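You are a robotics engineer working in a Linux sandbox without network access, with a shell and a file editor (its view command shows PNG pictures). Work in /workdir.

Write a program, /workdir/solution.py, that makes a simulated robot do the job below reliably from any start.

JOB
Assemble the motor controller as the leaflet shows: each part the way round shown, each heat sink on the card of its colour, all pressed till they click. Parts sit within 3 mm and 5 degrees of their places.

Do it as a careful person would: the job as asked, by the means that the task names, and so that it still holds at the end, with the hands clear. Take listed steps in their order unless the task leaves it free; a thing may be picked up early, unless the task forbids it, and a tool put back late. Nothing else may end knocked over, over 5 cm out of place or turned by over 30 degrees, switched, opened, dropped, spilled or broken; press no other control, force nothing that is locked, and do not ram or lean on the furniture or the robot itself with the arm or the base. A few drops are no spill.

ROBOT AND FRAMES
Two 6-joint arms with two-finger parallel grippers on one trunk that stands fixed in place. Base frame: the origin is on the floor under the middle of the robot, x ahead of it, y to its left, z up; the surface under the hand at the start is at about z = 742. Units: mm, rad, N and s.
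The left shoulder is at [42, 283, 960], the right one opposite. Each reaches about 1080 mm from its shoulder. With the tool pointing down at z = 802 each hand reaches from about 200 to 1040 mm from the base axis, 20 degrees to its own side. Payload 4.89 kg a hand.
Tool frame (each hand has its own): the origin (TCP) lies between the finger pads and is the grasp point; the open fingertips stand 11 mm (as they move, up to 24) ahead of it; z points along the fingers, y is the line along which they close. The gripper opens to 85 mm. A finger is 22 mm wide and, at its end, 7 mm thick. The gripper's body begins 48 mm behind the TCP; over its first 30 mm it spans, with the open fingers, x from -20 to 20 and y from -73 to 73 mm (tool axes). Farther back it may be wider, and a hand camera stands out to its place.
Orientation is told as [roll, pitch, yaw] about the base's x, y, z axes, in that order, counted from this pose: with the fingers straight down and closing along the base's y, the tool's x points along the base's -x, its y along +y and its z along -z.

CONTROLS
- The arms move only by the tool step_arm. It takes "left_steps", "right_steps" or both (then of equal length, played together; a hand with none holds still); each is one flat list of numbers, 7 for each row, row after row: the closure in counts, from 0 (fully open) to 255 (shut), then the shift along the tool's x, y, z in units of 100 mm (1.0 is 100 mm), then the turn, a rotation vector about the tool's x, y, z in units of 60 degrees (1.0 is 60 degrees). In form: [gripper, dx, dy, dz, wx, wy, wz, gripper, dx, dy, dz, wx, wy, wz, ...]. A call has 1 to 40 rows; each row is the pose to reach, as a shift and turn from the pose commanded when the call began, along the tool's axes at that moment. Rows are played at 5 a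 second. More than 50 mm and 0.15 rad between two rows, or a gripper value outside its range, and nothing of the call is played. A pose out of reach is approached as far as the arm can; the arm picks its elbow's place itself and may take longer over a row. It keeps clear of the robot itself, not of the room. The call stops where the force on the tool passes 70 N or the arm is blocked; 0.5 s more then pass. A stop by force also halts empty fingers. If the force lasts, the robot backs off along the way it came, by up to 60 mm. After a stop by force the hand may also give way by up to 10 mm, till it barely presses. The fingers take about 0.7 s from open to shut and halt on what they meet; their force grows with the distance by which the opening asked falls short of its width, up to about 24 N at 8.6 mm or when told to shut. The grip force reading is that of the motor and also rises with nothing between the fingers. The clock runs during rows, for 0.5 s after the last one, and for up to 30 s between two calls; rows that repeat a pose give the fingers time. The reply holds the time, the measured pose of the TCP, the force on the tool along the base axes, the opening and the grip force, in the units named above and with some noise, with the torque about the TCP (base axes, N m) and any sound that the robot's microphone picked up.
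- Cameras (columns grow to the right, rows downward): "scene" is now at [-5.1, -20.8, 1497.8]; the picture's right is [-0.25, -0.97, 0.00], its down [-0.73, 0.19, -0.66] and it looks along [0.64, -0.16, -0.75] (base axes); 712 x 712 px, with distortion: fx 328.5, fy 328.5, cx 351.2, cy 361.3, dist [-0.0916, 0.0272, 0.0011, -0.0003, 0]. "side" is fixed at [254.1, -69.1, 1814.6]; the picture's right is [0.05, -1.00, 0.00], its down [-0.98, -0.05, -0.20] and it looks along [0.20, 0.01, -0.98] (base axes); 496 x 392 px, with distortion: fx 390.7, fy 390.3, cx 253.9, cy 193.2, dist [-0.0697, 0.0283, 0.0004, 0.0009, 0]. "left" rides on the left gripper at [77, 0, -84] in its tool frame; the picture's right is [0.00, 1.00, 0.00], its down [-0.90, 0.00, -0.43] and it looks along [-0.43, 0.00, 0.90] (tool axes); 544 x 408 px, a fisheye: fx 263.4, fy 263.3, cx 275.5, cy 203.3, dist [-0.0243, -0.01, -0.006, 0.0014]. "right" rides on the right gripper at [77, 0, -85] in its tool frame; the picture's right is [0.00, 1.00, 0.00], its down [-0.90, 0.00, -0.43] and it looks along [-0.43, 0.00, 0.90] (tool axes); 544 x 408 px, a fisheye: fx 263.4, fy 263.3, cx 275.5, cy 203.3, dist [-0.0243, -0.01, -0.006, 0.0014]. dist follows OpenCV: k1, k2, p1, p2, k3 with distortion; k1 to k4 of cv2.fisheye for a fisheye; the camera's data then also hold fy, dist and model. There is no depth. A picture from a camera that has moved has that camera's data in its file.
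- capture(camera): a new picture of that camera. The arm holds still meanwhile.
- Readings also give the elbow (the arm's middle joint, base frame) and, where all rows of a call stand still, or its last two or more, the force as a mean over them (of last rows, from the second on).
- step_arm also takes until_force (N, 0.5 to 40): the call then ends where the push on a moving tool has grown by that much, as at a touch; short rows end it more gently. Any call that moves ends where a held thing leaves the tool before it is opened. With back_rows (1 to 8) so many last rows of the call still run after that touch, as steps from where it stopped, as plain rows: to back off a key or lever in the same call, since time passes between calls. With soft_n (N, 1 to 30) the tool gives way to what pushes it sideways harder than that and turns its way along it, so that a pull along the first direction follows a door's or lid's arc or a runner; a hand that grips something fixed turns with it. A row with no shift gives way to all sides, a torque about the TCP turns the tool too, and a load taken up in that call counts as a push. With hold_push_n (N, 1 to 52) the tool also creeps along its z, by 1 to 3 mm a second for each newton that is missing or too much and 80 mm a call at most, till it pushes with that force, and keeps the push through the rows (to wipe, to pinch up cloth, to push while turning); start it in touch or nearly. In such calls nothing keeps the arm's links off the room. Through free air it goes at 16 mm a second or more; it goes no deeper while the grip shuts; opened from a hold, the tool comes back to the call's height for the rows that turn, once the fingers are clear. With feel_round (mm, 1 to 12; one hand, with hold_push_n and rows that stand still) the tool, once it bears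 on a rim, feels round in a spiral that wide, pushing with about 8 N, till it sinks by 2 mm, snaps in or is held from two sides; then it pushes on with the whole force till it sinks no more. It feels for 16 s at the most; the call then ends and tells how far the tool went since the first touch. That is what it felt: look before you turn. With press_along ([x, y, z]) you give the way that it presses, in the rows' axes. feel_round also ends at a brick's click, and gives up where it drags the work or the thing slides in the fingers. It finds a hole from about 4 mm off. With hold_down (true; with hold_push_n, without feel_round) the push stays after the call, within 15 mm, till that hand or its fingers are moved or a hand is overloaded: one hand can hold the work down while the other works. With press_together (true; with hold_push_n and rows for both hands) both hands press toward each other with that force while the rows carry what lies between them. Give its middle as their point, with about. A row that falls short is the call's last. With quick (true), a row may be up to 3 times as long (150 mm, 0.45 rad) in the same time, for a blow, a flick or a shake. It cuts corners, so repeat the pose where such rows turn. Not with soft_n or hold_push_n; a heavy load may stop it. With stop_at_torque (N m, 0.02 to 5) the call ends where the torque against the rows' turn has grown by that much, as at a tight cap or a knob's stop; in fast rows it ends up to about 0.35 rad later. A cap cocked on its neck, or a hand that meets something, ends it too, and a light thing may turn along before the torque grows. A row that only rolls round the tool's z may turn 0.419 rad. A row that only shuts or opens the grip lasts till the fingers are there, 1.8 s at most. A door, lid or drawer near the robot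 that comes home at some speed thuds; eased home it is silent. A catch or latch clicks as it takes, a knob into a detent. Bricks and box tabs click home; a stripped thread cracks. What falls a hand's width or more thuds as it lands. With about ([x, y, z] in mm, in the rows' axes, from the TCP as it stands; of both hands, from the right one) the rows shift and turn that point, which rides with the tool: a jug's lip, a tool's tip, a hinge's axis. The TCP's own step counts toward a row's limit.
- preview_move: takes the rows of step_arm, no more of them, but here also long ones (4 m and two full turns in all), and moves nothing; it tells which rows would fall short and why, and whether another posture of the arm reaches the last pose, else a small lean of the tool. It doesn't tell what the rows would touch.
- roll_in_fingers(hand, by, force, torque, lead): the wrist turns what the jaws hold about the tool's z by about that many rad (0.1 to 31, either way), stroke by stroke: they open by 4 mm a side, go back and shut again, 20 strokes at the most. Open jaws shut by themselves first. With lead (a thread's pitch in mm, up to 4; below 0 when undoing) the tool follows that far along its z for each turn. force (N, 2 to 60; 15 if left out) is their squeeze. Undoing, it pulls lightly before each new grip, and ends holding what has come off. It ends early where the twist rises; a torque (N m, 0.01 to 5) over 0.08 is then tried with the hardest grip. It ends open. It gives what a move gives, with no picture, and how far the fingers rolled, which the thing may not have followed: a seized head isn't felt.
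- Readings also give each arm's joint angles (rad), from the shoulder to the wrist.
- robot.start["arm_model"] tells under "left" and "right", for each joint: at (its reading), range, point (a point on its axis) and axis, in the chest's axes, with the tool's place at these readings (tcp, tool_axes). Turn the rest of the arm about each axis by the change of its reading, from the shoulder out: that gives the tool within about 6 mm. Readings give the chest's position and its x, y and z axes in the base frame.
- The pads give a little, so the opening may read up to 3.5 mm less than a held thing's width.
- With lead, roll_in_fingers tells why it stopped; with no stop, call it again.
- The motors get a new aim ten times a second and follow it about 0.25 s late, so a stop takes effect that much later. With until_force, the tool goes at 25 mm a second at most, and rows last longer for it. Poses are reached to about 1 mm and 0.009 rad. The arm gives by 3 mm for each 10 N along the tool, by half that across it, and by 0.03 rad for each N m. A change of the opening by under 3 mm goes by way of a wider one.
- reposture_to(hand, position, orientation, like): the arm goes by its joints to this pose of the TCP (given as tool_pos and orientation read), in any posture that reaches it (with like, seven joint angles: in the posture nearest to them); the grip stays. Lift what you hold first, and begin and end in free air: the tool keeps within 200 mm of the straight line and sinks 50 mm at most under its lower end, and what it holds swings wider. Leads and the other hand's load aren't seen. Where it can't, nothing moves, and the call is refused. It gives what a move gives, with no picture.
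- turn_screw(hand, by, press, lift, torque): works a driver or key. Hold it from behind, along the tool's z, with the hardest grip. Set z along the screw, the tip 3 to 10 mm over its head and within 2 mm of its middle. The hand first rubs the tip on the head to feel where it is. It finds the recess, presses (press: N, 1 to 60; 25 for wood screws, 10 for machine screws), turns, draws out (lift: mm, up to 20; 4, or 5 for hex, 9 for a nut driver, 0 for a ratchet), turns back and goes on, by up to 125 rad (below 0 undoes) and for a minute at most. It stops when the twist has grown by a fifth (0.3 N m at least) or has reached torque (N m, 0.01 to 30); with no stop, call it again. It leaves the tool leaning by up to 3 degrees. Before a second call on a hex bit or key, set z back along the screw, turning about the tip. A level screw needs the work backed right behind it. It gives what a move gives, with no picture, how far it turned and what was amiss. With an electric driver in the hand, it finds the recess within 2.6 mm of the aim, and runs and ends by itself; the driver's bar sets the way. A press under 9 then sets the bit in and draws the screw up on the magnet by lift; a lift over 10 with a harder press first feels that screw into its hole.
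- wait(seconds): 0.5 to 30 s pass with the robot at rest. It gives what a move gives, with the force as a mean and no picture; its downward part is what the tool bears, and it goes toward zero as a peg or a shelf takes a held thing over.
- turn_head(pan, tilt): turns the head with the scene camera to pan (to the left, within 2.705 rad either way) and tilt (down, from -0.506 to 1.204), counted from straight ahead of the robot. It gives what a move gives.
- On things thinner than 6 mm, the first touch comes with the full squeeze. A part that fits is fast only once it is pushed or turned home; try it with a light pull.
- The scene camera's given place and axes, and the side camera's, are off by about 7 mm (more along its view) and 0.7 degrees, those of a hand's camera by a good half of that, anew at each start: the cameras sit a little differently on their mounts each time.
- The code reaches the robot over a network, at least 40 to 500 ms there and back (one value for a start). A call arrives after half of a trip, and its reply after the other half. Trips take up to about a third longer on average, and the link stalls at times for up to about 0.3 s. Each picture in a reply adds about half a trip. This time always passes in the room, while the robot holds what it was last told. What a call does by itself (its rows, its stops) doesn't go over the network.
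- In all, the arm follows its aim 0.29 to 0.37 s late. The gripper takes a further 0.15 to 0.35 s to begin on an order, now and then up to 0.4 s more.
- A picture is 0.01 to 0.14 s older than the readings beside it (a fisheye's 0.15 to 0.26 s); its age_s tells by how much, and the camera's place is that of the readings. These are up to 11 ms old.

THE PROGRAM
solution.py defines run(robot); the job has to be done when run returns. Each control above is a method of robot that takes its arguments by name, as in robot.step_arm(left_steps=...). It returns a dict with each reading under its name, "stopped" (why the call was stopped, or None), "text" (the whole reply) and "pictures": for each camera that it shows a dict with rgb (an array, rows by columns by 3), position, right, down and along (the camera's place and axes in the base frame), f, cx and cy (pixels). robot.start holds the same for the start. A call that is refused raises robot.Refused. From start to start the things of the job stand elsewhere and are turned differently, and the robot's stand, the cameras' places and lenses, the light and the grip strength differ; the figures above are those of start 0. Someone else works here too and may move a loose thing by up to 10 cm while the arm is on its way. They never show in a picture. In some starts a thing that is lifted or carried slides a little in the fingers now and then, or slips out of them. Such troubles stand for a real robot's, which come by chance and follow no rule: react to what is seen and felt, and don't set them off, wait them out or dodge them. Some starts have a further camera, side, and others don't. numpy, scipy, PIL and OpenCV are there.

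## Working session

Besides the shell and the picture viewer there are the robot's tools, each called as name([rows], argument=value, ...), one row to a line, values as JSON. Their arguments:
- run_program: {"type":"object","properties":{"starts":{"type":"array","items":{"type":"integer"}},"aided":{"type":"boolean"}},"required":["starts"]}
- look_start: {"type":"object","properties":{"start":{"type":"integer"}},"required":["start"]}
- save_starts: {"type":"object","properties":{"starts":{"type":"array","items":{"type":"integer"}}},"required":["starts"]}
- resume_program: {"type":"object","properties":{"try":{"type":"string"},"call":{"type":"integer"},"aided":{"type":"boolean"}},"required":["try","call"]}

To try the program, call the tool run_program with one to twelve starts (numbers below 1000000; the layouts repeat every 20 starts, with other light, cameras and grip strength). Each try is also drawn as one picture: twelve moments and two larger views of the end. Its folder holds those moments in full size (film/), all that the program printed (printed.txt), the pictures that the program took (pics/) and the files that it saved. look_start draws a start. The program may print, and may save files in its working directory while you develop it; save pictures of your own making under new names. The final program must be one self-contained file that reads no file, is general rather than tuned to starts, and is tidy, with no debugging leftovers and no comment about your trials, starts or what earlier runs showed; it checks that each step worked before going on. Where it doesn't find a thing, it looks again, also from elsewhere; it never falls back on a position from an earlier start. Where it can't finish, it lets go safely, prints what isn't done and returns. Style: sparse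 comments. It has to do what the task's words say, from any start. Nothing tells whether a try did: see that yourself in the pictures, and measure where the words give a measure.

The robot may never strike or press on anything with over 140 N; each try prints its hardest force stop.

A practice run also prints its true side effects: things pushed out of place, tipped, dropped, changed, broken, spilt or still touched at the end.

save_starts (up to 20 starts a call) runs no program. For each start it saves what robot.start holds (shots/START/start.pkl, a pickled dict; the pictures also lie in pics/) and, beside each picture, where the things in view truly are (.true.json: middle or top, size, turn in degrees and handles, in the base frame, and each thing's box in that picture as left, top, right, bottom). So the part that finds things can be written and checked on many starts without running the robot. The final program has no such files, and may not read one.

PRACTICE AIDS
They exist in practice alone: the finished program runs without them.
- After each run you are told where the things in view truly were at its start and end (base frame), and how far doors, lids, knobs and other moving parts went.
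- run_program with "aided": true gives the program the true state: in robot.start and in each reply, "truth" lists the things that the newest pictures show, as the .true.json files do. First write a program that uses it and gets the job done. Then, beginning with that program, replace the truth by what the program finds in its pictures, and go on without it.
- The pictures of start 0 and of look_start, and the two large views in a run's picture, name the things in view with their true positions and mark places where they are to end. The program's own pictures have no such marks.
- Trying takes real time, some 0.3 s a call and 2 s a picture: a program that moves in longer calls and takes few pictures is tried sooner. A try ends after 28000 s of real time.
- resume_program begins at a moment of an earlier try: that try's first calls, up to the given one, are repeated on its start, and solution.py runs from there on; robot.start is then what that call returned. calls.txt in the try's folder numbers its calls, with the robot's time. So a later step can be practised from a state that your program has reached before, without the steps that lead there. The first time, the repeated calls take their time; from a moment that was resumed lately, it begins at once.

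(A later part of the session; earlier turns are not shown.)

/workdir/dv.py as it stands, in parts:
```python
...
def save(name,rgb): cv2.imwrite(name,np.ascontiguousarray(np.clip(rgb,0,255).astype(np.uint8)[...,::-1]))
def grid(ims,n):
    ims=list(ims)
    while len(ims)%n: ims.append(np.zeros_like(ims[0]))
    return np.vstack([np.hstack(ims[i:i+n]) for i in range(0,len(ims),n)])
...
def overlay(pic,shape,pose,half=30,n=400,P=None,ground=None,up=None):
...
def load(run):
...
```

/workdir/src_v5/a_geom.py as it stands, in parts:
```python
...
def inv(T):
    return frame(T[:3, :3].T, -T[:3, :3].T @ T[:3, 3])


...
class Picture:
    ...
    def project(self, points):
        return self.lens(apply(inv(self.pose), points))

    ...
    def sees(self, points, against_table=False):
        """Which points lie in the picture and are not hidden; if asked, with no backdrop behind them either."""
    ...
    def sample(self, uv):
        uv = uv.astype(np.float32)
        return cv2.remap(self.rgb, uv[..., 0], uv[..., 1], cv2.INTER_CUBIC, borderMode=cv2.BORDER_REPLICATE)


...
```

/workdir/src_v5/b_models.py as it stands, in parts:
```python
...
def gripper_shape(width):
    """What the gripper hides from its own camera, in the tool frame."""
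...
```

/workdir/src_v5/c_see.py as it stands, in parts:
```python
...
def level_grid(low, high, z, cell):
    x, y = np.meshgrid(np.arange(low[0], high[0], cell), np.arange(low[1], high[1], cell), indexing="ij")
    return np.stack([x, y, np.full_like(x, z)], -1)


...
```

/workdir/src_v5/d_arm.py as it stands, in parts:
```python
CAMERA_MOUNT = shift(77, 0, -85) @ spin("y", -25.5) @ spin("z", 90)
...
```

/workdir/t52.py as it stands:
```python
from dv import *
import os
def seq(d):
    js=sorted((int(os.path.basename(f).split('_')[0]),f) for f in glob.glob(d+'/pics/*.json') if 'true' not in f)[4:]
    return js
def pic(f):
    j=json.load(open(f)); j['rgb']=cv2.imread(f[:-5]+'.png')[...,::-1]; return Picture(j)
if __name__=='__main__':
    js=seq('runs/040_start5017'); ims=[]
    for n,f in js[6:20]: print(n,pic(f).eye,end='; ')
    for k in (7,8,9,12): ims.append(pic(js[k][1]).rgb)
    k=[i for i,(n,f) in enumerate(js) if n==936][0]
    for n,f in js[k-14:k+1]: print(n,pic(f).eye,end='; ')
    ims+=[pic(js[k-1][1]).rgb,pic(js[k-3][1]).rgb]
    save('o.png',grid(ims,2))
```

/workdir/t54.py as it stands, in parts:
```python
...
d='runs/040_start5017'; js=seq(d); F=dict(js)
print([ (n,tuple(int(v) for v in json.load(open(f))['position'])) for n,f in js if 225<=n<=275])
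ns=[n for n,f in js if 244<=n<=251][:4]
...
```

View /workdir/o.png

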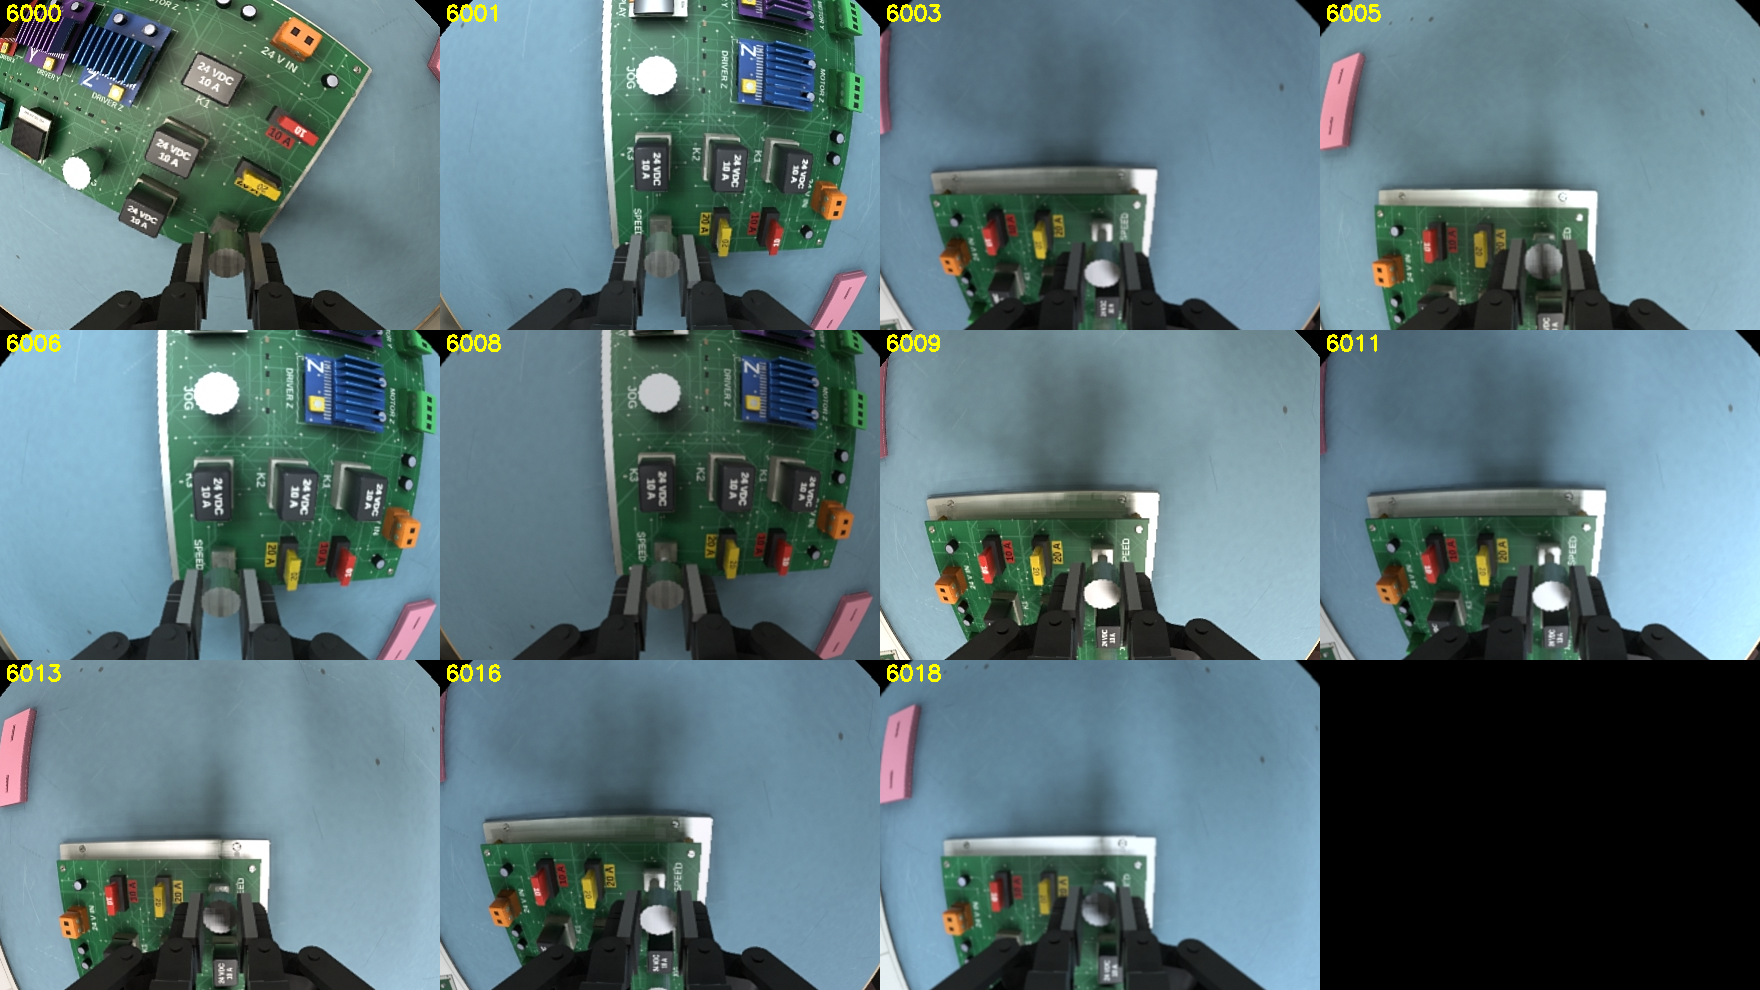

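View /workdir/runs/041_start6016/film.png

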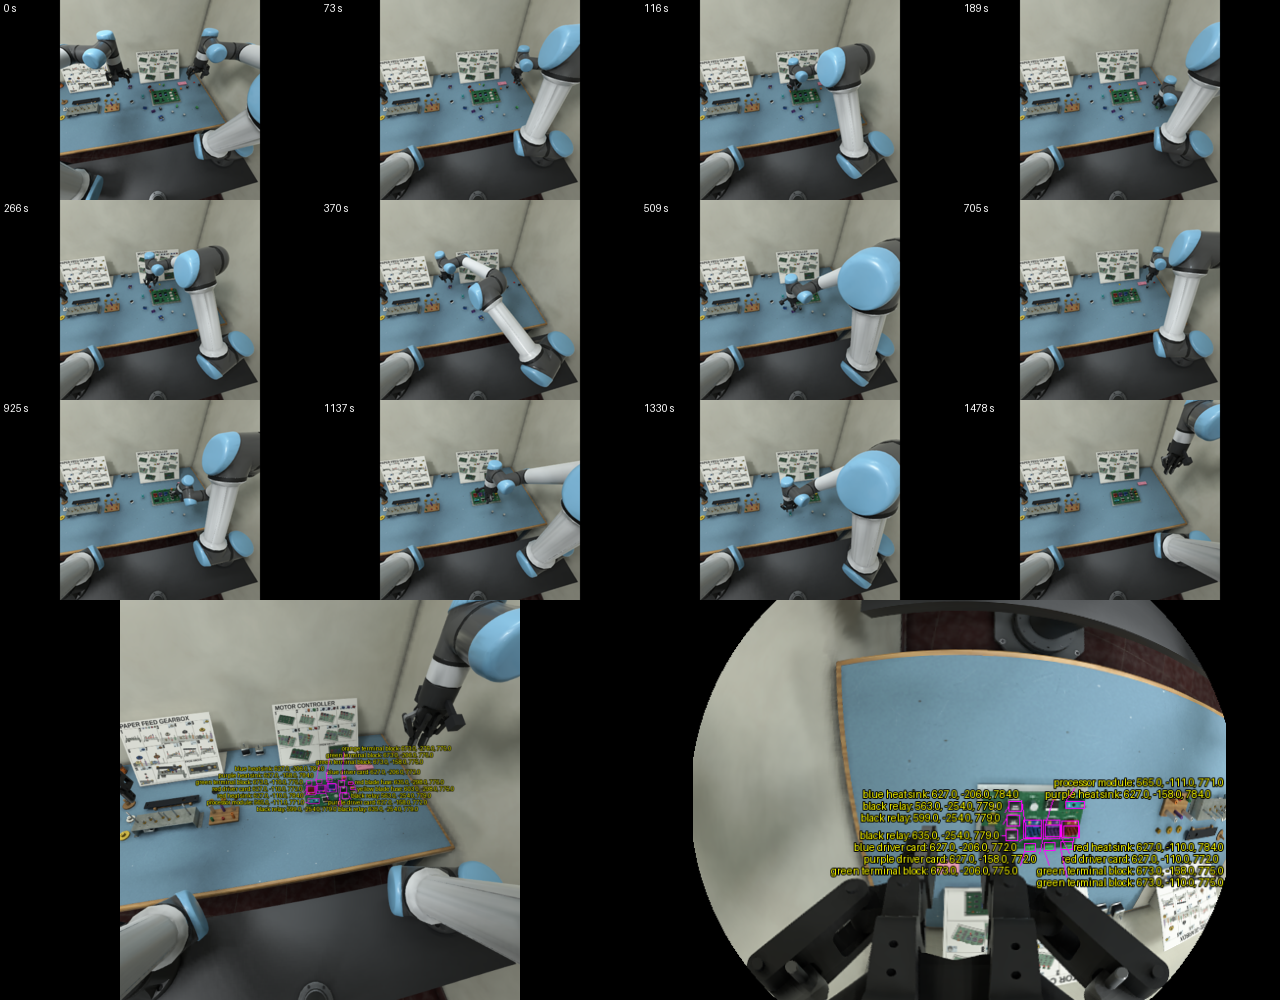

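```bash
cd /workdir && sed -n 95,168p src/b_models.py; cat > t60.py <<'EOF'
from t52 import *
PROC={'6000':(515,-61),'6001':(565,-161),'6003':(515,-61),'6005':(565,-61),'6006':(515,-61),'6008':(565,-61),'6009':(615,-61),'6011':(515,-61),'6013':(565,-111),'6016':(565,-111),'6018':(615,-61)}
if len(sys.argv)>2: PROC=eval(sys.argv[2])
ims=[]
for k,(x,y) in PROC.items():
    d=glob.glob(sys.argv[1]+k)[0]; js=seq(d); P=np.array([x,y-54,778.])
    best=None
    for n,f in js[-5:]:
        p=pic(f); p.blinds=[(gripper_shape(20),p.pose@inv(CAMERA_MOUNT))]
        g=level_grid(P-20,P+20,778,4.); s=p.sees(g).mean()*1000-np.linalg.norm(p.eye-P)*(1+np.linalg.norm((p.eye-P)[:2])/150)
        if best is None or s>best[0]: best=s,p,n
    p=best[1]; g=level_grid(P-(40,75,0),P+(40,80,0),778,.36)[::-1,::-1]
    im=np.clip(p.sample(p.project(g)),0,255).astype(np.uint8).copy(); cv2.putText(im,k+' #%d'%(js[-1][0]-best[2]),(5,20),0,0.6,(255,255,0),2); ims.append(im[:222,:430])
save('o.png',grid(ims,4))
EOF
python3 t60.py runs/041_start; ls *.png | head -40
```

```text
        central = (np.abs(self.shape.mid) < self.shape.half + 6)[:, :2].all(1)
        self.top = (self.shape.mid + self.shape.half)[central, 2].max()
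        volume = self.shape.half.prod(1)
        self.weight_centre = volume @ self.shape.mid / volume.sum()
        self.rests, self.skin = self._rests(), self._skin()
        self.steady_rests = [rest for rest in self.rests if self._stands(rest, 0, 15)]

    def _skin(self):
        """Points spread evenly over its outside, from its middle, with their normals and paints."""
        shape, skin = self.shape, []
        cell = np.sqrt((shape.size * np.roll(shape.size, 1)).sum() / 200)
        steps = [(np.arange(n) + 0.5 - n / 2) * size / n for size in shape.size for n in [int(size / cell + 1)]]
        for normal in np.vstack([np.eye(3), -np.eye(3)]):
            targets = np.stack(np.meshgrid(*(s if n == 0 else [0] for s, n in zip(steps, normal))), -1).reshape(-1, 3)
            rays = targets - 500 * normal
            far, piece, _ = shape.cast(shape.centre + 500 * normal, rays)
            skin += [(500 * normal + t * ray, normal, shape.paint[i]) for t, ray, i in zip(far, rays, piece) if i >= 0]
        points, normals, paints = zip(*skin)
        return np.float32(points), np.float32(normals), np.array(paints)

    def _stands(self, pose, margin, tilt=0):
        """Whether its weight falls so far inside what it stands on, even if it is tilted by so many degrees."""
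        corners, centre = apply(pose, self.shape.corners), apply(pose, self.weight_centre)
        foot = cv2.convexHull(np.float32((corners - centre)[corners[:, 2] < 0.25, :2]))
        return cv2.pointPolygonTest(foot, (0, 0), True) > margin + centre[2] * np.tan(np.radians(tilt))

    def _rests(self):
        """The ways in which it can lie on the table, each with its middle over the origin; upright first."""
        rests = []
        for plane in sorted(ConvexHull(self.shape.corners).equations, key=lambda e: e[2]):
            turn = frame(Rotation.align_vectors([-UP], [plane[:3]])[0].as_matrix())
            pose = shift(*-apply(turn, self.shape.centre)[:2], -plane[3]) @ turn
            twins = [apply(spin("z", a), plane[:3]) for a in self.turns]
            if not any(rest[2, :3] @ down < -0.99 for rest in rests for down in twins) and self._stands(pose, 0.7):
                rests.append(pose)
        return rests

    def tipped(self, upright):
        """Poses on one of its edges from which it falls toward upright."""
        for axis in "xy":
            for degrees in np.outer((28, 38, 48, 58, 67, 76), (-1, 1)).flat:
                pose = upright @ spin(axis, degrees)
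                corners = apply(pose, self.shape.corners)
                edge = corners[corners[:, 2].argmin()]
                if (edge - apply(pose, self.weight_centre))[:2] @ unit(pose[:2, 2]) > 2:
                    yield shift(0, 0, upright[2, 3] - edge[2]) @ pose


HALF_TURNS, ALL_TURNS = (0, 180), tuple(range(0, 360, 30))
BOARD = board_shape()
BASE = Shape([box((241, 151), (-2, -0.1), "board", sharp=False),
              box((260.4, 166.4), (-BOARD_HEIGHT, 6 - BOARD_HEIGHT), "steel", sharp=False)])
KINDS = {kind.name: kind for kind in [
    Kind("green terminal", terminal("green", 22, 4, 5), "green", HALF_TURNS),
    Kind("orange terminal", terminal("orange", 16, 2, 7), "orange", HALF_TURNS),
    *(Kind(c + " card", card(c), c, (0,)) for c in CARD_COLOURS),
    *(Kind(c + " heat sink", heat_sink(c), c, HALF_TURNS, axes=(1,), hold=(3, 16), depth=3.0) for c in CARD_COLOURS),
    Kind("relay", relay(), "dark", (0,), stiff=True),
    *(Kind(c + " fuse", fuse(c), c, HALF_TURNS, hold=(6.4, 19), depth=6.4) for c in ("red", "yellow")),
    Kind("display", display(), "dark", (0,)),
    Kind("processor", processor(), "teal", (0,), axes=(1, 0), depth=6.0, stiff=True),
    Kind("knob", knob(), "steel", ALL_TURNS, axes=(1,), depth=10.0),
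]}

# The leaflet's steps in order: each part and where its foot ends up in the board's frame.
STEPS = [
    *(("green terminal", (u, 58, 1)) for u in (-90, -42, 6)), ("orange terminal", (76, 58, 1)),
    *((c + " card", (u, 12, 0.5)) for c, u in zip(CARD_COLOURS, (-90, -42, 6))),
    *((c + " heat sink", (u, 12, 10.5)) for c, u in zip(CARD_COLOURS, (-90, -42, 6))),
    *(("relay", (54, v, 1)) for v in (20, -16, -52)),
    ("red fuse", (98, 20, 2.6)), ("yellow fuse", (98, -12, 2.6)),
    ("display", (-34, -49, 0.5)), ("processor", (-88, -49, 2.5)),
    ("knob", (12, -50, 7)), ("knob", (98, -48, 7)),
]
o.png
o1.png
v.png
```

View /workdir/o.png

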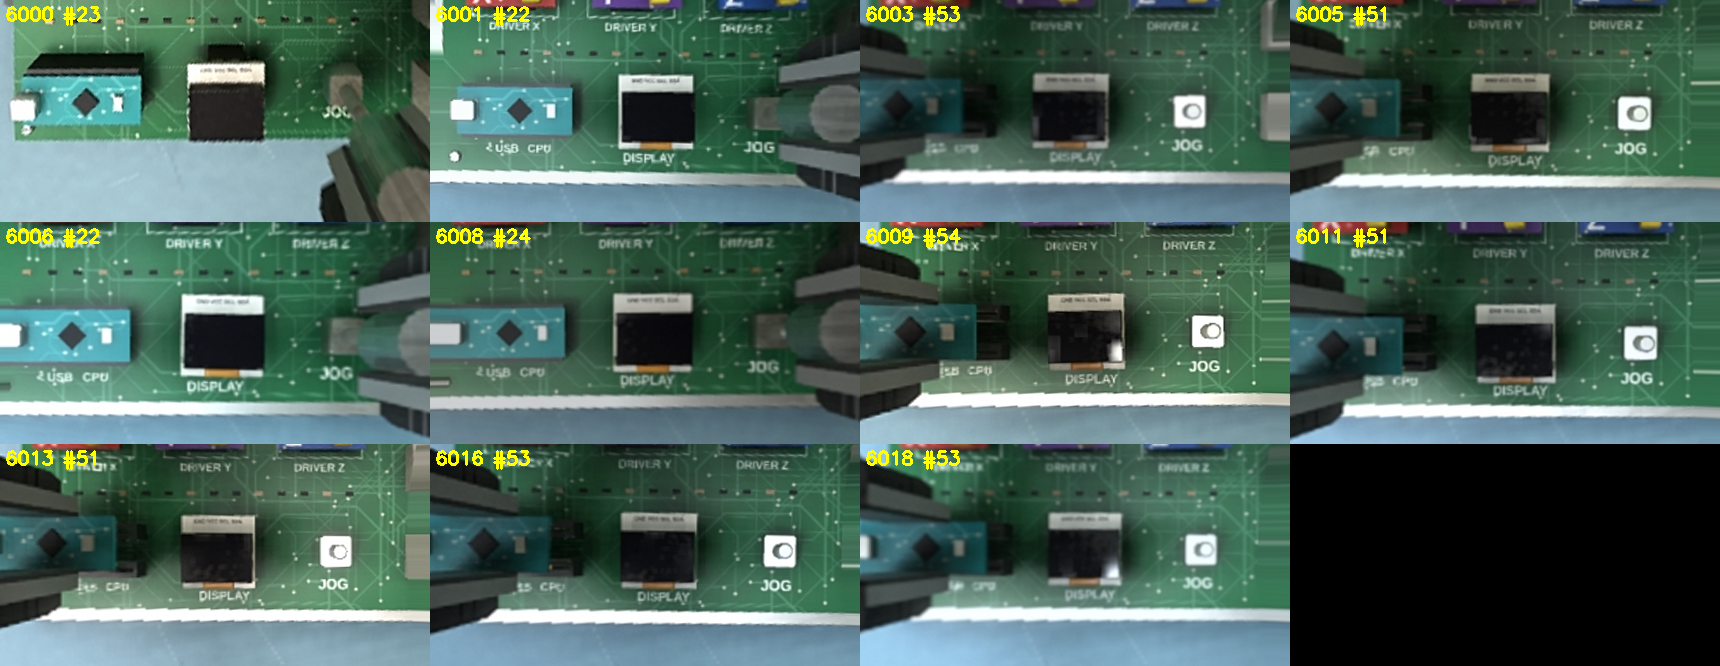

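```bash
cd /workdir && cat > t61.py <<'EOF'
from t52 import *
ims=[]
for run,pts in (('6004',[(723,-60),(723,-108),(723,-156),(723,-226)]),('6008',[(673,-60),(673,-108),(673,-156),(673,-226)])):
    js=seq('runs/041_start'+run)
    for x,y in pts:
        P=np.array([x,y,778.]); best=None
        for n,f in js[len(js)*2//5:]:
            if 'left' in f: continue
            j=json.load(open(f)); v=np.array(j['position'])-P
            s=abs(v[0])/np.linalg.norm(v)**2*(v@np.array(j['along'])<-0.75*np.linalg.norm(v))*(v[0]>0 or .5)
            if best is None or s>best[0]: best=s,f,v
        im=overlay(pic(best[1]),None,None,half=20,n=300,P=P); im=np.clip((im/255.)**0.7*255,0,255).astype(np.uint8).copy()
        cv2.putText(im,'%s %d dx%d'%(run,y,best[2][0]),(5,20),0,0.6,(255,255,0),2); ims.append(im)
F=dict(seq('runs/040_start5017'))
for n in (246,248,251,489):
    if n in F: ims.append(((overlay(pic(F[n]),None,None,half=20,n=300,P=np.array([649,-222,776.]))/255.)**0.7*255).astype(np.uint8))
save('o.png',grid(ims,4))
EOF
python3 t61.py; grep -n "def terminal" -A8 src/b_models.py
```

```text
29:def terminal(paint, width, poles, pitch):
30-    holes = [box((3, 4), (21, 21.1), "dark", ((i - (poles - 1) / 2) * pitch, 0)) for i in range(poles)]
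31-    return [box((width, 13), (8, 21), paint, bevel=0.8), box((width - 2, 9), (0, 8), paint, bevel=0.3), *holes]
32-
33-
34-def card(paint):
35-    pieces = [box((34, 44), (8.5, 10.1), paint), box((32.6, 17.4), (10.1, 13), "dark", bevel=0.3),
36-              box((21, 5), (0, 8.5), "dark", (0, 16)), box((13, 5), (0, 8.5), "dark", (0, -16)),
37-              box((7.4, 7.4), (10.1, 13.5), "yellow", (8, -17), bevel=0.4), mark((3.5, 3.5), 13.5, "white", (8, -17)),
```

View /workdir/o.png

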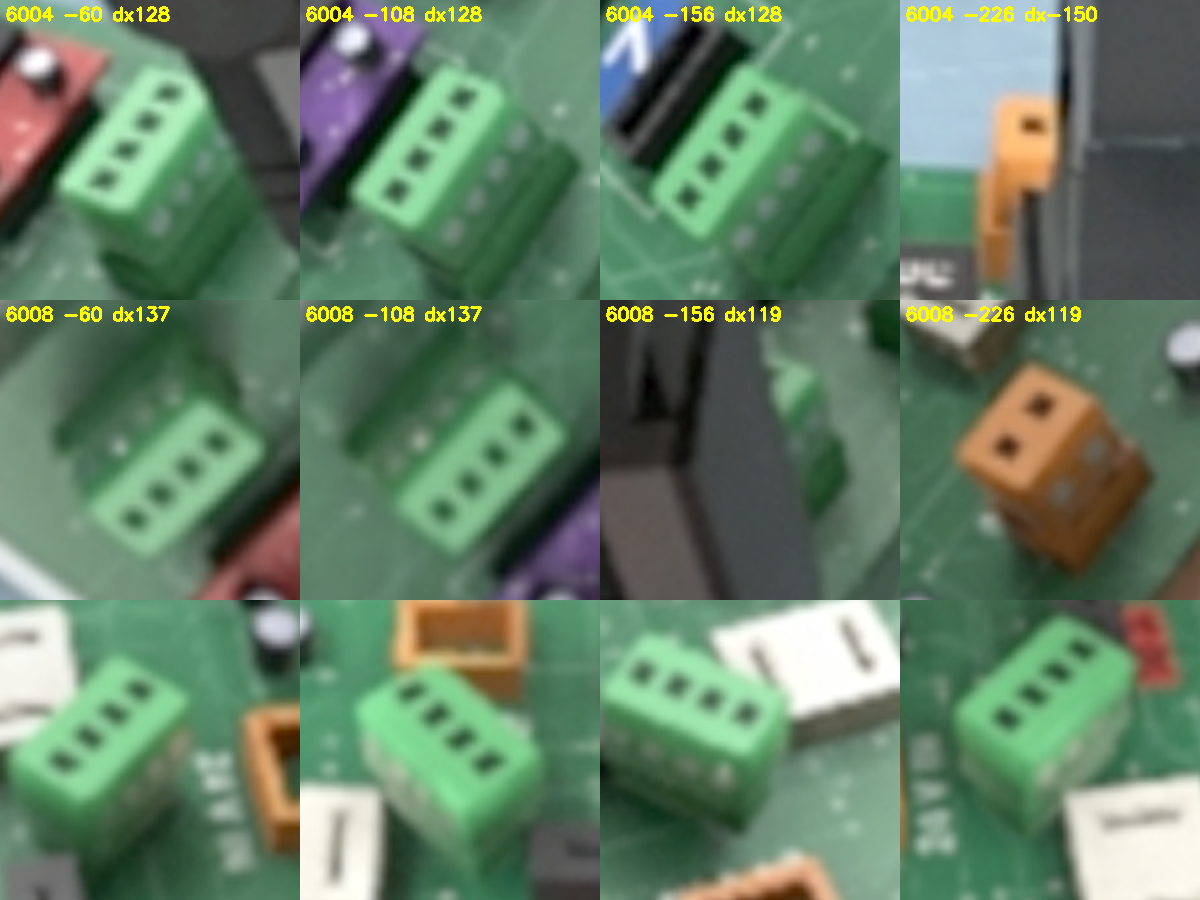

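run_program(starts=[6022,6024,6027,6030,6032,6034,6035,6037,6039,6043])

```text
start 6022: the program ran to its end; ended at 1455 s after 596 calls; force stops 0; side effects: none; picture: runs/042_start6022/film.png
truly, at the start (base frame, mm): red driver card middle [535.0, -128.0, 750.0], turned -165.0 degrees; red heat sink middle [454.0, 64.0, 750.0], turned -61.0 degrees; purple driver card middle [755.0, 201.0, 750.0], turned 129.0 degrees; purple heat sink middle [635.0, 49.0, 750.0], turned -99.0 degrees; blue driver card middle [682.0, 112.0, 750.0], turned 61.0 degrees; blue heat sink middle [684.0, 29.0, 750.0], turned -145.0 degrees; green terminal block middle [509.0, -62.0, 752.0], turned -130.0 degrees; green terminal block middle [434.0, -194.0, 752.0], turned 0.0 degrees; green terminal block middle [735.0, -396.0, 752.0], turned -98.0 degrees; orange terminal block middle [561.0, -452.0, 752.0], turned 160.0 degrees; black relay middle [401.0, -365.0, 756.0], turned -1.0 degrees; black relay middle [796.0, -234.0, 756.0], turned -17.0 degrees; black relay middle [898.0, -398.0, 756.0], turned -49.0 degrees; red blade fuse middle [885.0, -473.0, 744.0], turned -54.0 degrees; yellow blade fuse middle [662.0, -285.0, 746.0], turned -4.0 degrees; processor module middle [560.0, 188.0, 749.0], turned 164.0 degrees
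truly, at the end (base frame, mm): red driver card middle [677.0, -60.0, 772.0], turned -90.0 degrees; red heat sink middle [677.0, -60.0, 784.0], turned -90.0 degrees; purple driver card middle [677.0, -108.0, 773.0], turned -89.0 degrees; purple heat sink middle [677.0, -108.0, 784.0], turned -90.0 degrees; blue driver card middle [677.0, -156.0, 772.0], turned -90.0 degrees; blue heat sink middle [677.0, -156.0, 784.0], turned -90.0 degrees; green terminal block middle [723.0, -108.0, 775.0], turned -90.0 degrees; green terminal block middle [723.0, -60.0, 775.0], turned -90.0 degrees; green terminal block middle [723.0, -156.0, 775.0], turned -90.0 degrees; orange terminal block middle [723.0, -226.0, 775.0], turned 90.0 degrees; black relay middle [649.0, -204.0, 779.0], turned -90.0 degrees; black relay middle [685.0, -204.0, 779.0], turned -90.0 degrees; black relay middle [613.0, -204.0, 779.0], turned -89.0 degrees; red blade fuse middle [685.0, -247.0, 776.0], turned 90.0 degrees; yellow blade fuse middle [653.0, -247.0, 776.0], turned -90.0 degrees; processor module middle [615.0, -61.0, 771.0], turned -90.0 degrees
All 19 parts have clicked in.

start 6024: the program ran to its end; ended at 1001 s after 491 calls; force stops 0; side effects: none; picture: runs/042_start6024/film.png
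truly, at the start (base frame, mm): red driver card middle [634.0, 11.0, 750.0], turned -123.0 degrees; red heat sink middle [426.0, 117.0, 750.0], turned 114.0 degrees; purple driver card middle [808.0, 68.0, 750.0], turned 95.0 degrees; purple heat sink middle [658.0, 137.0, 750.0], turned -43.0 degrees; blue driver card middle [818.0, -73.0, 750.0], turned -155.0 degrees; blue heat sink middle [423.0, -61.0, 750.0], turned 7.0 degrees; green terminal block middle [466.0, -348.0, 752.0], turned 11.0 degrees; green terminal block middle [549.0, -276.0, 752.0], turned 137.0 degrees; green terminal block middle [811.0, -474.0, 752.0], turned -100.0 degrees; orange terminal block middle [658.0, -339.0, 752.0], turned 151.0 degrees; black relay middle [454.0, -112.0, 756.0], turned -168.0 degrees; black relay middle [599.0, -360.0, 756.0], turned 71.0 degrees; black relay middle [612.0, -443.0, 756.0], turned 131.0 degrees; red blade fuse middle [822.0, -136.0, 744.0], turned -76.0 degrees; yellow blade fuse middle [662.0, -506.0, 744.0], turned 38.0 degrees; processor module middle [591.0, 215.0, 749.0], turned -129.0 degrees
truly, at the end (base frame, mm): red driver card middle [677.0, -60.0, 772.0], turned -90.0 degrees; red heat sink middle [677.0, -60.0, 784.0], turned 90.0 degrees; purple driver card middle [677.0, -108.0, 772.0], turned -90.0 degrees; purple heat sink middle [677.0, -108.0, 784.0], turned -89.0 degrees; blue driver card middle [677.0, -156.0, 772.0], turned -90.0 degrees; blue heat sink middle [677.0, -156.0, 784.0], turned 90.0 degrees; green terminal block middle [723.0, -60.0, 775.0], turned 90.0 degrees; green terminal block middle [723.0, -108.0, 775.0], turned 91.0 degrees; green terminal block middle [723.0, -156.0, 775.0], turned -90.0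 degrees; orange terminal block middle [723.0, -226.0, 775.0], turned -90.0 degrees; black relay middle [685.0, -204.0, 779.0], turned -90.0 degrees; black relay middle [613.0, -204.0, 779.0], turned -90.0 degrees; black relay middle [649.0, -204.0, 779.0], turned -90.0 degrees; red blade fuse middle [685.0, -248.0, 776.0], turned 90.0 degrees; yellow blade fuse middle [653.0, -248.0, 775.0], turned 90.0 degrees; processor module middle [615.0, -61.0, 771.0], turned -90.0 degrees
All 19 parts have clicked in.

start 6027: the program ran to its end; ended at 1184 s after 543 calls; force stops 0; side effects: none; picture: runs/042_start6027/film.png
truly, at the start (base frame, mm): red driver card middle [792.0, -208.0, 750.0], turned -22.0 degrees; red heat sink middle [629.0, 76.0, 750.0], turned 4.0 degrees; purple driver card middle [614.0, 179.0, 750.0], turned 76.0 degrees; purple heat sink middle [375.0, -16.0, 750.0], turned 123.0 degrees; blue driver card middle [814.0, 97.0, 750.0], turned 28.0 degrees; blue heat sink middle [497.0, -7.0, 750.0], turned -105.0 degrees; green terminal block middle [833.0, -96.0, 752.0], turned -160.0 degrees; green terminal block middle [455.0, -239.0, 752.0], turned 6.0 degrees; green terminal block middle [486.0, -118.0, 752.0], turned -103.0 degrees; orange terminal block middle [703.0, -432.0, 752.0], turned 66.0 degrees; black relay middle [652.0, -359.0, 756.0], turned 60.0 degrees; black relay middle [602.0, -335.0, 756.0], turned -136.0 degrees; black relay middle [433.0, -345.0, 756.0], turned -69.0 degrees; red blade fuse middle [857.0, -242.0, 744.0], turned -121.0 degrees; yellow blade fuse middle [670.0, -432.0, 744.0], turned -76.0 degrees; processor module middle [797.0, -28.0, 749.0], turned -171.0 degrees
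truly, at the end (base frame, mm): red driver card middle [677.0, -60.0, 772.0], turned -90.0 degrees; red heat sink middle [677.0, -60.0, 784.0], turned 90.0 degrees; purple driver card middle [677.0, -108.0, 772.0], turned -90.0 degrees; purple heat sink middle [677.0, -108.0, 784.0], turned 90.0 degrees; blue driver card middle [677.0, -156.0, 772.0], turned -90.0 degrees; blue heat sink middle [677.0, -156.0, 784.0], turned -90.0 degrees; green terminal block middle [723.0, -60.0, 775.0], turned -90.0 degrees; green terminal block middle [723.0, -108.0, 775.0], turned 90.0 degrees; green terminal block middle [723.0, -156.0, 775.0], turned -90.0 degrees; orange terminal block middle [723.0, -226.0, 775.0], turned 90.0 degrees; black relay middle [613.0, -204.0, 779.0], turned -90.0 degrees; black relay middle [649.0, -204.0, 779.0], turned -90.0 degrees; black relay middle [685.0, -204.0, 779.0], turned -90.0 degrees; red blade fuse middle [685.0, -248.0, 775.0], turned 90.0 degrees; yellow blade fuse middle [653.0, -248.0, 775.0], turned 90.0 degrees; processor module middle [615.0, -61.0, 771.0], turned -90.0 degrees
All 19 parts have clicked in.

start 6030: the program ran to its end; ended at 951 s after 494 calls; force stops 0; side effects: none; picture: runs/042_start6030/film.png
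truly, at the start (base frame, mm): red driver card middle [714.0, -179.0, 750.0], turned 19.0 degrees; red heat sink middle [558.0, 75.0, 750.0], turned -57.0 degrees; purple driver card middle [486.0, 108.0, 750.0], turned -78.0 degrees; purple heat sink middle [729.0, 99.0, 750.0], turned -80.0 degrees; blue driver card middle [729.0, 19.0, 750.0], turned -104.0 degrees; blue heat sink middle [620.0, 46.0, 750.0], turned -166.0 degrees; green terminal block middle [500.0, -326.0, 752.0], turned -111.0 degrees; green terminal block middle [453.0, -225.0, 752.0], turned -109.0 degrees; green terminal block middle [775.0, -452.0, 752.0], turned -123.0 degrees; orange terminal block middle [382.0, -70.0, 752.0], turned 177.0 degrees; black relay middle [644.0, -328.0, 756.0], turned -146.0 degrees; black relay middle [568.0, -350.0, 756.0], turned -6.0 degrees; black relay middle [399.0, -258.0, 756.0], turned -118.0 degrees; red blade fuse middle [716.0, -59.0, 744.0], turned 121.0 degrees; yellow blade fuse middle [764.0, -401.0, 744.0], turned -71.0 degrees; processor module middle [662.0, 161.0, 749.0], turned -21.0 degrees
truly, at the end (base frame, mm): red driver card middle [577.0, -60.0, 772.0], turned -90.0 degrees; red heat sink middle [577.0, -60.0, 784.0], turned -90.0 degrees; purple driver card middle [577.0, -108.0, 772.0], turned -90.0 degrees; purple heat sink middle [577.0, -108.0, 784.0], turned -90.0 degrees; blue driver card middle [577.0, -156.0, 773.0], turned -90.0 degrees; blue heat sink middle [577.0, -156.0, 784.0], turned -90.0 degrees; green terminal block middle [623.0, -108.0, 775.0], turned -90.0 degrees; green terminal block middle [623.0, -156.0, 775.0], turned -90.0 degrees; green terminal block middle [623.0, -60.0, 775.0], turned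 -90.0 degrees; orange terminal block middle [623.0, -226.0, 775.0], turned 90.0 degrees; black relay middle [549.0, -204.0, 779.0], turned -90.0 degrees; black relay middle [513.0, -204.0, 779.0], turned -90.0 degrees; black relay middle [585.0, -204.0, 779.0], turned -90.0 degrees; red blade fuse middle [585.0, -248.0, 775.0], turned 90.0 degrees; yellow blade fuse middle [553.0, -248.0, 776.0], turned 90.0 degrees; processor module middle [515.0, -61.0, 771.0], turned -90.0 degrees
All 19 parts have clicked in.

start 6032: the program ran to its end; ended at 1055 s after 489 calls; force stops 0; side effects: none; picture: runs/042_start6032/film.png
truly, at the start (base frame, mm): red driver card middle [757.0, -111.0, 750.0], turned 127.0 degrees; red heat sink middle [686.0, 30.0, 750.0], turned 146.0 degrees; purple driver card middle [672.0, 146.0, 750.0], turned -104.0 degrees; purple heat sink middle [463.0, -127.0, 750.0], turned 0.0 degrees; blue driver card middle [491.0, 70.0, 750.0], turned -21.0 degrees; blue heat sink middle [565.0, 44.0, 750.0], turned 10.0 degrees; green terminal block middle [586.0, -400.0, 752.0], turned -48.0 degrees; green terminal block middle [546.0, -447.0, 752.0], turned -60.0 degrees; green terminal block middle [558.0, -298.0, 752.0], turned 53.0 degrees; orange terminal block middle [613.0, -340.0, 752.0], turned 132.0 degrees; black relay middle [695.0, -403.0, 756.0], turned 164.0 degrees; black relay middle [651.0, -356.0, 756.0], turned 94.0 degrees; black relay middle [440.0, -310.0, 756.0], turned 74.0 degrees; red blade fuse middle [516.0, -190.0, 744.0], turned -110.0 degrees; yellow blade fuse middle [777.0, -214.0, 744.0], turned 44.0 degrees; processor module middle [724.0, -270.0, 749.0], turned -143.0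 degrees
truly, at the end (base frame, mm): red driver card middle [627.0, -60.0, 772.0], turned -89.0 degrees; red heat sink middle [627.0, -60.0, 784.0], turned 90.0 degrees; purple driver card middle [627.0, -108.0, 772.0], turned -90.0 degrees; purple heat sink middle [627.0, -108.0, 784.0], turned -90.0 degrees; blue driver card middle [627.0, -156.0, 772.0], turned -90.0 degrees; blue heat sink middle [627.0, -156.0, 784.0], turned 90.0 degrees; green terminal block middle [673.0, -108.0, 775.0], turned -89.0 degrees; green terminal block middle [673.0, -156.0, 775.0], turned -90.0 degrees; green terminal block middle [673.0, -60.0, 775.0], turned 89.0 degrees; orange terminal block middle [673.0, -226.0, 775.0], turned 90.0 degrees; black relay middle [599.0, -204.0, 779.0], turned -90.0 degrees; black relay middle [635.0, -204.0, 779.0], turned -90.0 degrees; black relay middle [563.0, -204.0, 779.0], turned -90.0 degrees; red blade fuse middle [635.0, -248.0, 775.0], turned 90.0 degrees; yellow blade fuse middle [603.0, -247.0, 775.0], turned 90.0 degrees; processor module middle [565.0, -61.0, 771.0], turned -90.0 degrees
All 19 parts have clicked in.

start 6034: the program ran to its end; ended at 947 s after 445 calls; force stops 0; side effects: none; picture: runs/042_start6034/film.png
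truly, at the start (base frame, mm): red driver card middle [614.0, 30.0, 750.0], turned -168.0 degrees; red heat sink middle [657.0, 118.0, 750.0], turned 46.0 degrees; purple driver card middle [467.0, -197.0, 750.0], turned 169.0 degrees; purple heat sink middle [505.0, 109.0, 750.0], turned 30.0 degrees; blue driver card middle [729.0, -15.0, 750.0], turned 25.0 degrees; blue heat sink middle [713.0, 157.0, 750.0], turned -127.0 degrees; green terminal block middle [528.0, -137.0, 752.0], turned -114.0 degrees; green terminal block middle [735.0, -551.0, 752.0], turned 36.0 degrees; green terminal block middle [758.0, -462.0, 752.0], turned 148.0 degrees; orange terminal block middle [571.0, -379.0, 752.0], turned -145.0 degrees; black relay middle [594.0, -456.0, 756.0], turned -114.0 degrees; black relay middle [636.0, -561.0, 756.0], turned 170.0 degrees; black relay middle [645.0, -376.0, 756.0], turned -79.0 degrees; red blade fuse middle [500.0, -341.0, 744.0], turned 152.0 degrees; yellow blade fuse middle [500.0, -262.0, 744.0], turned -128.0 degrees; processor module middle [728.0, 86.0, 749.0], turned -168.0 degrees
truly, at the end (base frame, mm): red driver card middle [677.0, -110.0, 772.0], turned -90.0 degrees; red heat sink middle [677.0, -110.0, 784.0], turned 90.0 degrees; purple driver card middle [677.0, -158.0, 772.0], turned -90.0 degrees; purple heat sink middle [677.0, -158.0, 784.0], turned 90.0 degrees; blue driver card middle [677.0, -206.0, 772.0], turned -90.0 degrees; blue heat sink middle [677.0, -206.0, 784.0], turned -89.0 degrees; green terminal block middle [723.0, -206.0, 775.0], turned -90.0 degrees; green terminal block middle [723.0, -110.0, 775.0], turned 90.0 degrees; green terminal block middle [723.0, -158.0, 775.0], turned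 -90.0 degrees; orange terminal block middle [723.0, -276.0, 775.0], turned -90.0 degrees; black relay middle [649.0, -254.0, 779.0], turned -90.0 degrees; black relay middle [685.0, -254.0, 779.0], turned -90.0 degrees; black relay middle [613.0, -254.0, 779.0], turned -90.0 degrees; red blade fuse middle [685.0, -298.0, 776.0], turned 90.0 degrees; yellow blade fuse middle [653.0, -298.0, 776.0], turned 90.0 degrees; processor module middle [615.0, -111.0, 771.0], turned -90.0 degrees
All 19 parts have clicked in.

start 6035: the program ran to its end; ended at 1154 s after 576 calls; force stops 0; side effects: none; picture: runs/042_start6035/film.png
truly, at the start (base frame, mm): red driver card middle [803.0, 137.0, 750.0], turned 112.0 degrees; red heat sink middle [446.0, -142.0, 750.0], turned 5.0 degrees; purple driver card middle [679.0, 6.0, 750.0], turned 146.0 degrees; purple heat sink middle [575.0, -4.0, 750.0], turned 67.0 degrees; blue driver card middle [547.0, 79.0, 750.0], turned -152.0 degrees; blue heat sink middle [734.0, 82.0, 750.0], turned 63.0 degrees; green terminal block middle [614.0, -381.0, 752.0], turned 57.0 degrees; green terminal block middle [652.0, -447.0, 752.0], turned -6.0 degrees; green terminal block middle [537.0, -161.0, 752.0], turned 40.0 degrees; orange terminal block middle [713.0, -447.0, 752.0], turned -95.0 degrees; black relay middle [571.0, -110.0, 756.0], turned -163.0 degrees; black relay middle [834.0, -180.0, 756.0], turned 4.0 degrees; black relay middle [639.0, -545.0, 756.0], turned 25.0 degrees; red blade fuse middle [710.0, -332.0, 748.0], turned -2.0 degrees; yellow blade fuse middle [802.0, -512.0, 744.0], turned -143.0 degrees; processor module middle [898.0, 67.0, 749.0], turned -134.0 degrees
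truly, at the end (base frame, mm): red driver card middle [677.0, -110.0, 772.0], turned -89.0 degrees; red heat sink middle [677.0, -110.0, 784.0], turned 90.0 degrees; purple driver card middle [677.0, -158.0, 772.0], turned -90.0 degrees; purple heat sink middle [677.0, -158.0, 784.0], turned 90.0 degrees; blue driver card middle [677.0, -206.0, 772.0], turned -90.0 degrees; blue heat sink middle [677.0, -206.0, 784.0], turned 90.0 degrees; green terminal block middle [723.0, -110.0, 775.0], turned 90.0 degrees; green terminal block middle [723.0, -158.0, 775.0], turned 90.0 degrees; green terminal block middle [723.0, -206.0, 775.0], turned -90.0 degrees; orange terminal block middle [723.0, -276.0, 775.0], turned -90.0 degrees; black relay middle [613.0, -254.0, 779.0], turned -90.0 degrees; black relay middle [649.0, -254.0, 779.0], turned -91.0 degrees; black relay middle [685.0, -254.0, 779.0], turned -90.0 degrees; red blade fuse middle [685.0, -298.0, 775.0], turned 90.0 degrees; yellow blade fuse middle [653.0, -298.0, 776.0], turned -90.0 degrees; processor module middle [615.0, -111.0, 771.0], turned -90.0 degrees
All 19 parts have clicked in.

start 6037: the program ran to its end; ended at 1285 s after 553 calls; force stops 0; side effects: none; picture: runs/042_start6037/film.png
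truly, at the start (base frame, mm): red driver card middle [785.0, -183.0, 750.0], turned -84.0 degrees; red heat sink middle [470.0, 138.0, 750.0], turned -170.0 degrees; purple driver card middle [369.0, -109.0, 750.0], turned -129.0 degrees; purple heat sink middle [752.0, 42.0, 750.0], turned -2.0 degrees; blue driver card middle [579.0, 148.0, 750.0], turned -105.0 degrees; blue heat sink middle [680.0, 134.0, 750.0], turned -94.0 degrees; green terminal block middle [652.0, -378.0, 752.0], turned 67.0 degrees; green terminal block middle [729.0, 0.0, 752.0], turned -84.0 degrees; green terminal block middle [672.0, -289.0, 752.0], turned -160.0 degrees; orange terminal block middle [854.0, -392.0, 752.0], turned -117.0 degrees; black relay middle [704.0, -330.0, 756.0], turned 48.0 degrees; black relay middle [708.0, -138.0, 756.0], turned 115.0 degrees; black relay middle [440.0, -206.0, 756.0], turned 145.0 degrees; red blade fuse middle [569.0, -325.0, 744.0], turned 122.0 degrees; yellow blade fuse middle [771.0, -24.0, 744.0], turned 14.0 degrees; processor module middle [441.0, -42.0, 749.0], turned -70.0 degrees
truly, at the end (base frame, mm): red driver card middle [627.0, -60.0, 772.0], turned -90.0 degrees; red heat sink middle [627.0, -60.0, 784.0], turned -90.0 degrees; purple driver card middle [627.0, -108.0, 773.0], turned -90.0 degrees; purple heat sink middle [627.0, -108.0, 784.0], turned -90.0 degrees; blue driver card middle [627.0, -156.0, 773.0], turned -90.0 degrees; blue heat sink middle [627.0, -156.0, 784.0], turned -90.0 degrees; green terminal block middle [673.0, -156.0, 775.0], turned 90.0 degrees; green terminal block middle [673.0, -108.0, 775.0], turned -90.0 degrees; green terminal block middle [673.0, -60.0, 775.0], turned -90.0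 degrees; orange terminal block middle [673.0, -226.0, 775.0], turned -90.0 degrees; black relay middle [599.0, -204.0, 779.0], turned -91.0 degrees; black relay middle [563.0, -204.0, 779.0], turned -90.0 degrees; black relay middle [635.0, -204.0, 779.0], turned -90.0 degrees; red blade fuse middle [635.0, -248.0, 775.0], turned 90.0 degrees; yellow blade fuse middle [603.0, -248.0, 776.0], turned 90.0 degrees; processor module middle [565.0, -61.0, 771.0], turned -90.0 degrees
All 19 parts have clicked in.

start 6039: the program ran to its end; ended at 1118 s after 543 calls; force stops 0; side effects: none; picture: runs/042_start6039/film.png
truly, at the start (base frame, mm): red driver card middle [831.0, 89.0, 750.0], turned 123.0 degrees; red heat sink middle [912.0, -148.0, 750.0], turned -127.0 degrees; purple driver card middle [603.0, -194.0, 750.0], turned 161.0 degrees; purple heat sink middle [786.0, 198.0, 750.0], turned 79.0 degrees; blue driver card middle [940.0, 48.0, 750.0], turned -168.0 degrees; blue heat sink middle [899.0, -83.0, 750.0], turned -140.0 degrees; green terminal block middle [781.0, -334.0, 752.0], turned -133.0 degrees; green terminal block middle [819.0, -394.0, 752.0], turned -50.0 degrees; green terminal block middle [777.0, -454.0, 752.0], turned -134.0 degrees; orange terminal block middle [509.0, -228.0, 752.0], turned -90.0 degrees; black relay middle [594.0, -135.0, 756.0], turned -43.0 degrees; black relay middle [904.0, -283.0, 756.0], turned -38.0 degrees; black relay middle [624.0, -418.0, 756.0], turned -143.0 degrees; red blade fuse middle [579.0, -310.0, 744.0], turned -5.0 degrees; yellow blade fuse middle [637.0, -324.0, 744.0], turned 61.0 degrees; processor module middle [905.0, -210.0, 749.0], turned 150.0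 degrees
truly, at the end (base frame, mm): red driver card middle [777.0, -60.0, 772.0], turned -89.0 degrees; red heat sink middle [777.0, -60.0, 784.0], turned -90.0 degrees; purple driver card middle [777.0, -108.0, 772.0], turned -90.0 degrees; purple heat sink middle [777.0, -108.0, 784.0], turned 90.0 degrees; blue driver card middle [777.0, -156.0, 772.0], turned -90.0 degrees; blue heat sink middle [777.0, -156.0, 784.0], turned -89.0 degrees; green terminal block middle [823.0, -108.0, 775.0], turned -90.0 degrees; green terminal block middle [823.0, -60.0, 775.0], turned -90.0 degrees; green terminal block middle [823.0, -156.0, 775.0], turned 90.0 degrees; orange terminal block middle [823.0, -226.0, 775.0], turned -90.0 degrees; black relay middle [713.0, -204.0, 779.0], turned -90.0 degrees; black relay middle [785.0, -204.0, 779.0], turned -91.0 degrees; black relay middle [749.0, -204.0, 779.0], turned -89.0 degrees; red blade fuse middle [785.0, -247.0, 775.0], turned 90.0 degrees; yellow blade fuse middle [753.0, -247.0, 775.0], turned 90.0 degrees; processor module middle [715.0, -61.0, 771.0], turned -90.0 degrees
All 19 parts have clicked in.

start 6043: the program ran to its end; ended at 1463 s after 622 calls; force stops 0; side effects: none; picture: runs/042_start6043/film.png
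truly, at the start (base frame, mm): red driver card middle [741.0, 130.0, 750.0], turned -65.0 degrees; red heat sink middle [521.0, 75.0, 750.0], turned -85.0 degrees; purple driver card middle [431.0, -90.0, 750.0], turned 116.0 degrees; purple heat sink middle [417.0, -30.0, 750.0], turned -150.0 degrees; blue driver card middle [356.0, 95.0, 750.0], turned -78.0 degrees; blue heat sink middle [651.0, 93.0, 750.0], turned -39.0 degrees; green terminal block middle [627.0, -382.0, 752.0], turned 179.0 degrees; green terminal block middle [838.0, -426.0, 752.0], turned -157.0 degrees; green terminal block middle [381.0, -203.0, 752.0], turned 62.0 degrees; orange terminal block middle [650.0, -338.0, 752.0], turned -165.0 degrees; black relay middle [280.0, -278.0, 756.0], turned 115.0 degrees; black relay middle [421.0, -301.0, 756.0], turned 40.0 degrees; black relay middle [362.0, -115.0, 756.0], turned -67.0 degrees; red blade fuse middle [749.0, -268.0, 744.0], turned 3.0 degrees; yellow blade fuse middle [657.0, 47.0, 744.0], turned -57.0 degrees; processor module middle [604.0, 152.0, 749.0], turned -95.0 degrees
truly, at the end (base frame, mm): red driver card middle [577.0, -60.0, 772.0], turned -90.0 degrees; red heat sink middle [577.0, -60.0, 784.0], turned -90.0 degrees; purple driver card middle [577.0, -108.0, 772.0], turned -90.0 degrees; purple heat sink middle [577.0, -108.0, 784.0], turned -90.0 degrees; blue driver card middle [577.0, -156.0, 772.0], turned -90.0 degrees; blue heat sink middle [577.0, -156.0, 784.0], turned -90.0 degrees; green terminal block middle [623.0, -108.0, 775.0], turned 90.0 degrees; green terminal block middle [623.0, -156.0, 775.0], turned -90.0 degrees; green terminal block middle [623.0, -60.0, 775.0], turned 90.0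 degrees; orange terminal block middle [623.0, -226.0, 775.0], turned -91.0 degrees; black relay middle [585.0, -204.0, 779.0], turned -90.0 degrees; black relay middle [549.0, -204.0, 779.0], turned -90.0 degrees; black relay middle [513.0, -204.0, 779.0], turned -90.0 degrees; red blade fuse middle [585.0, -248.0, 776.0], turned 90.0 degrees; yellow blade fuse middle [553.0, -248.0, 776.0], turned 90.0 degrees; processor module middle [515.0, -61.0, 771.0], turned -90.0 degrees
All 19 parts have clicked in.
```

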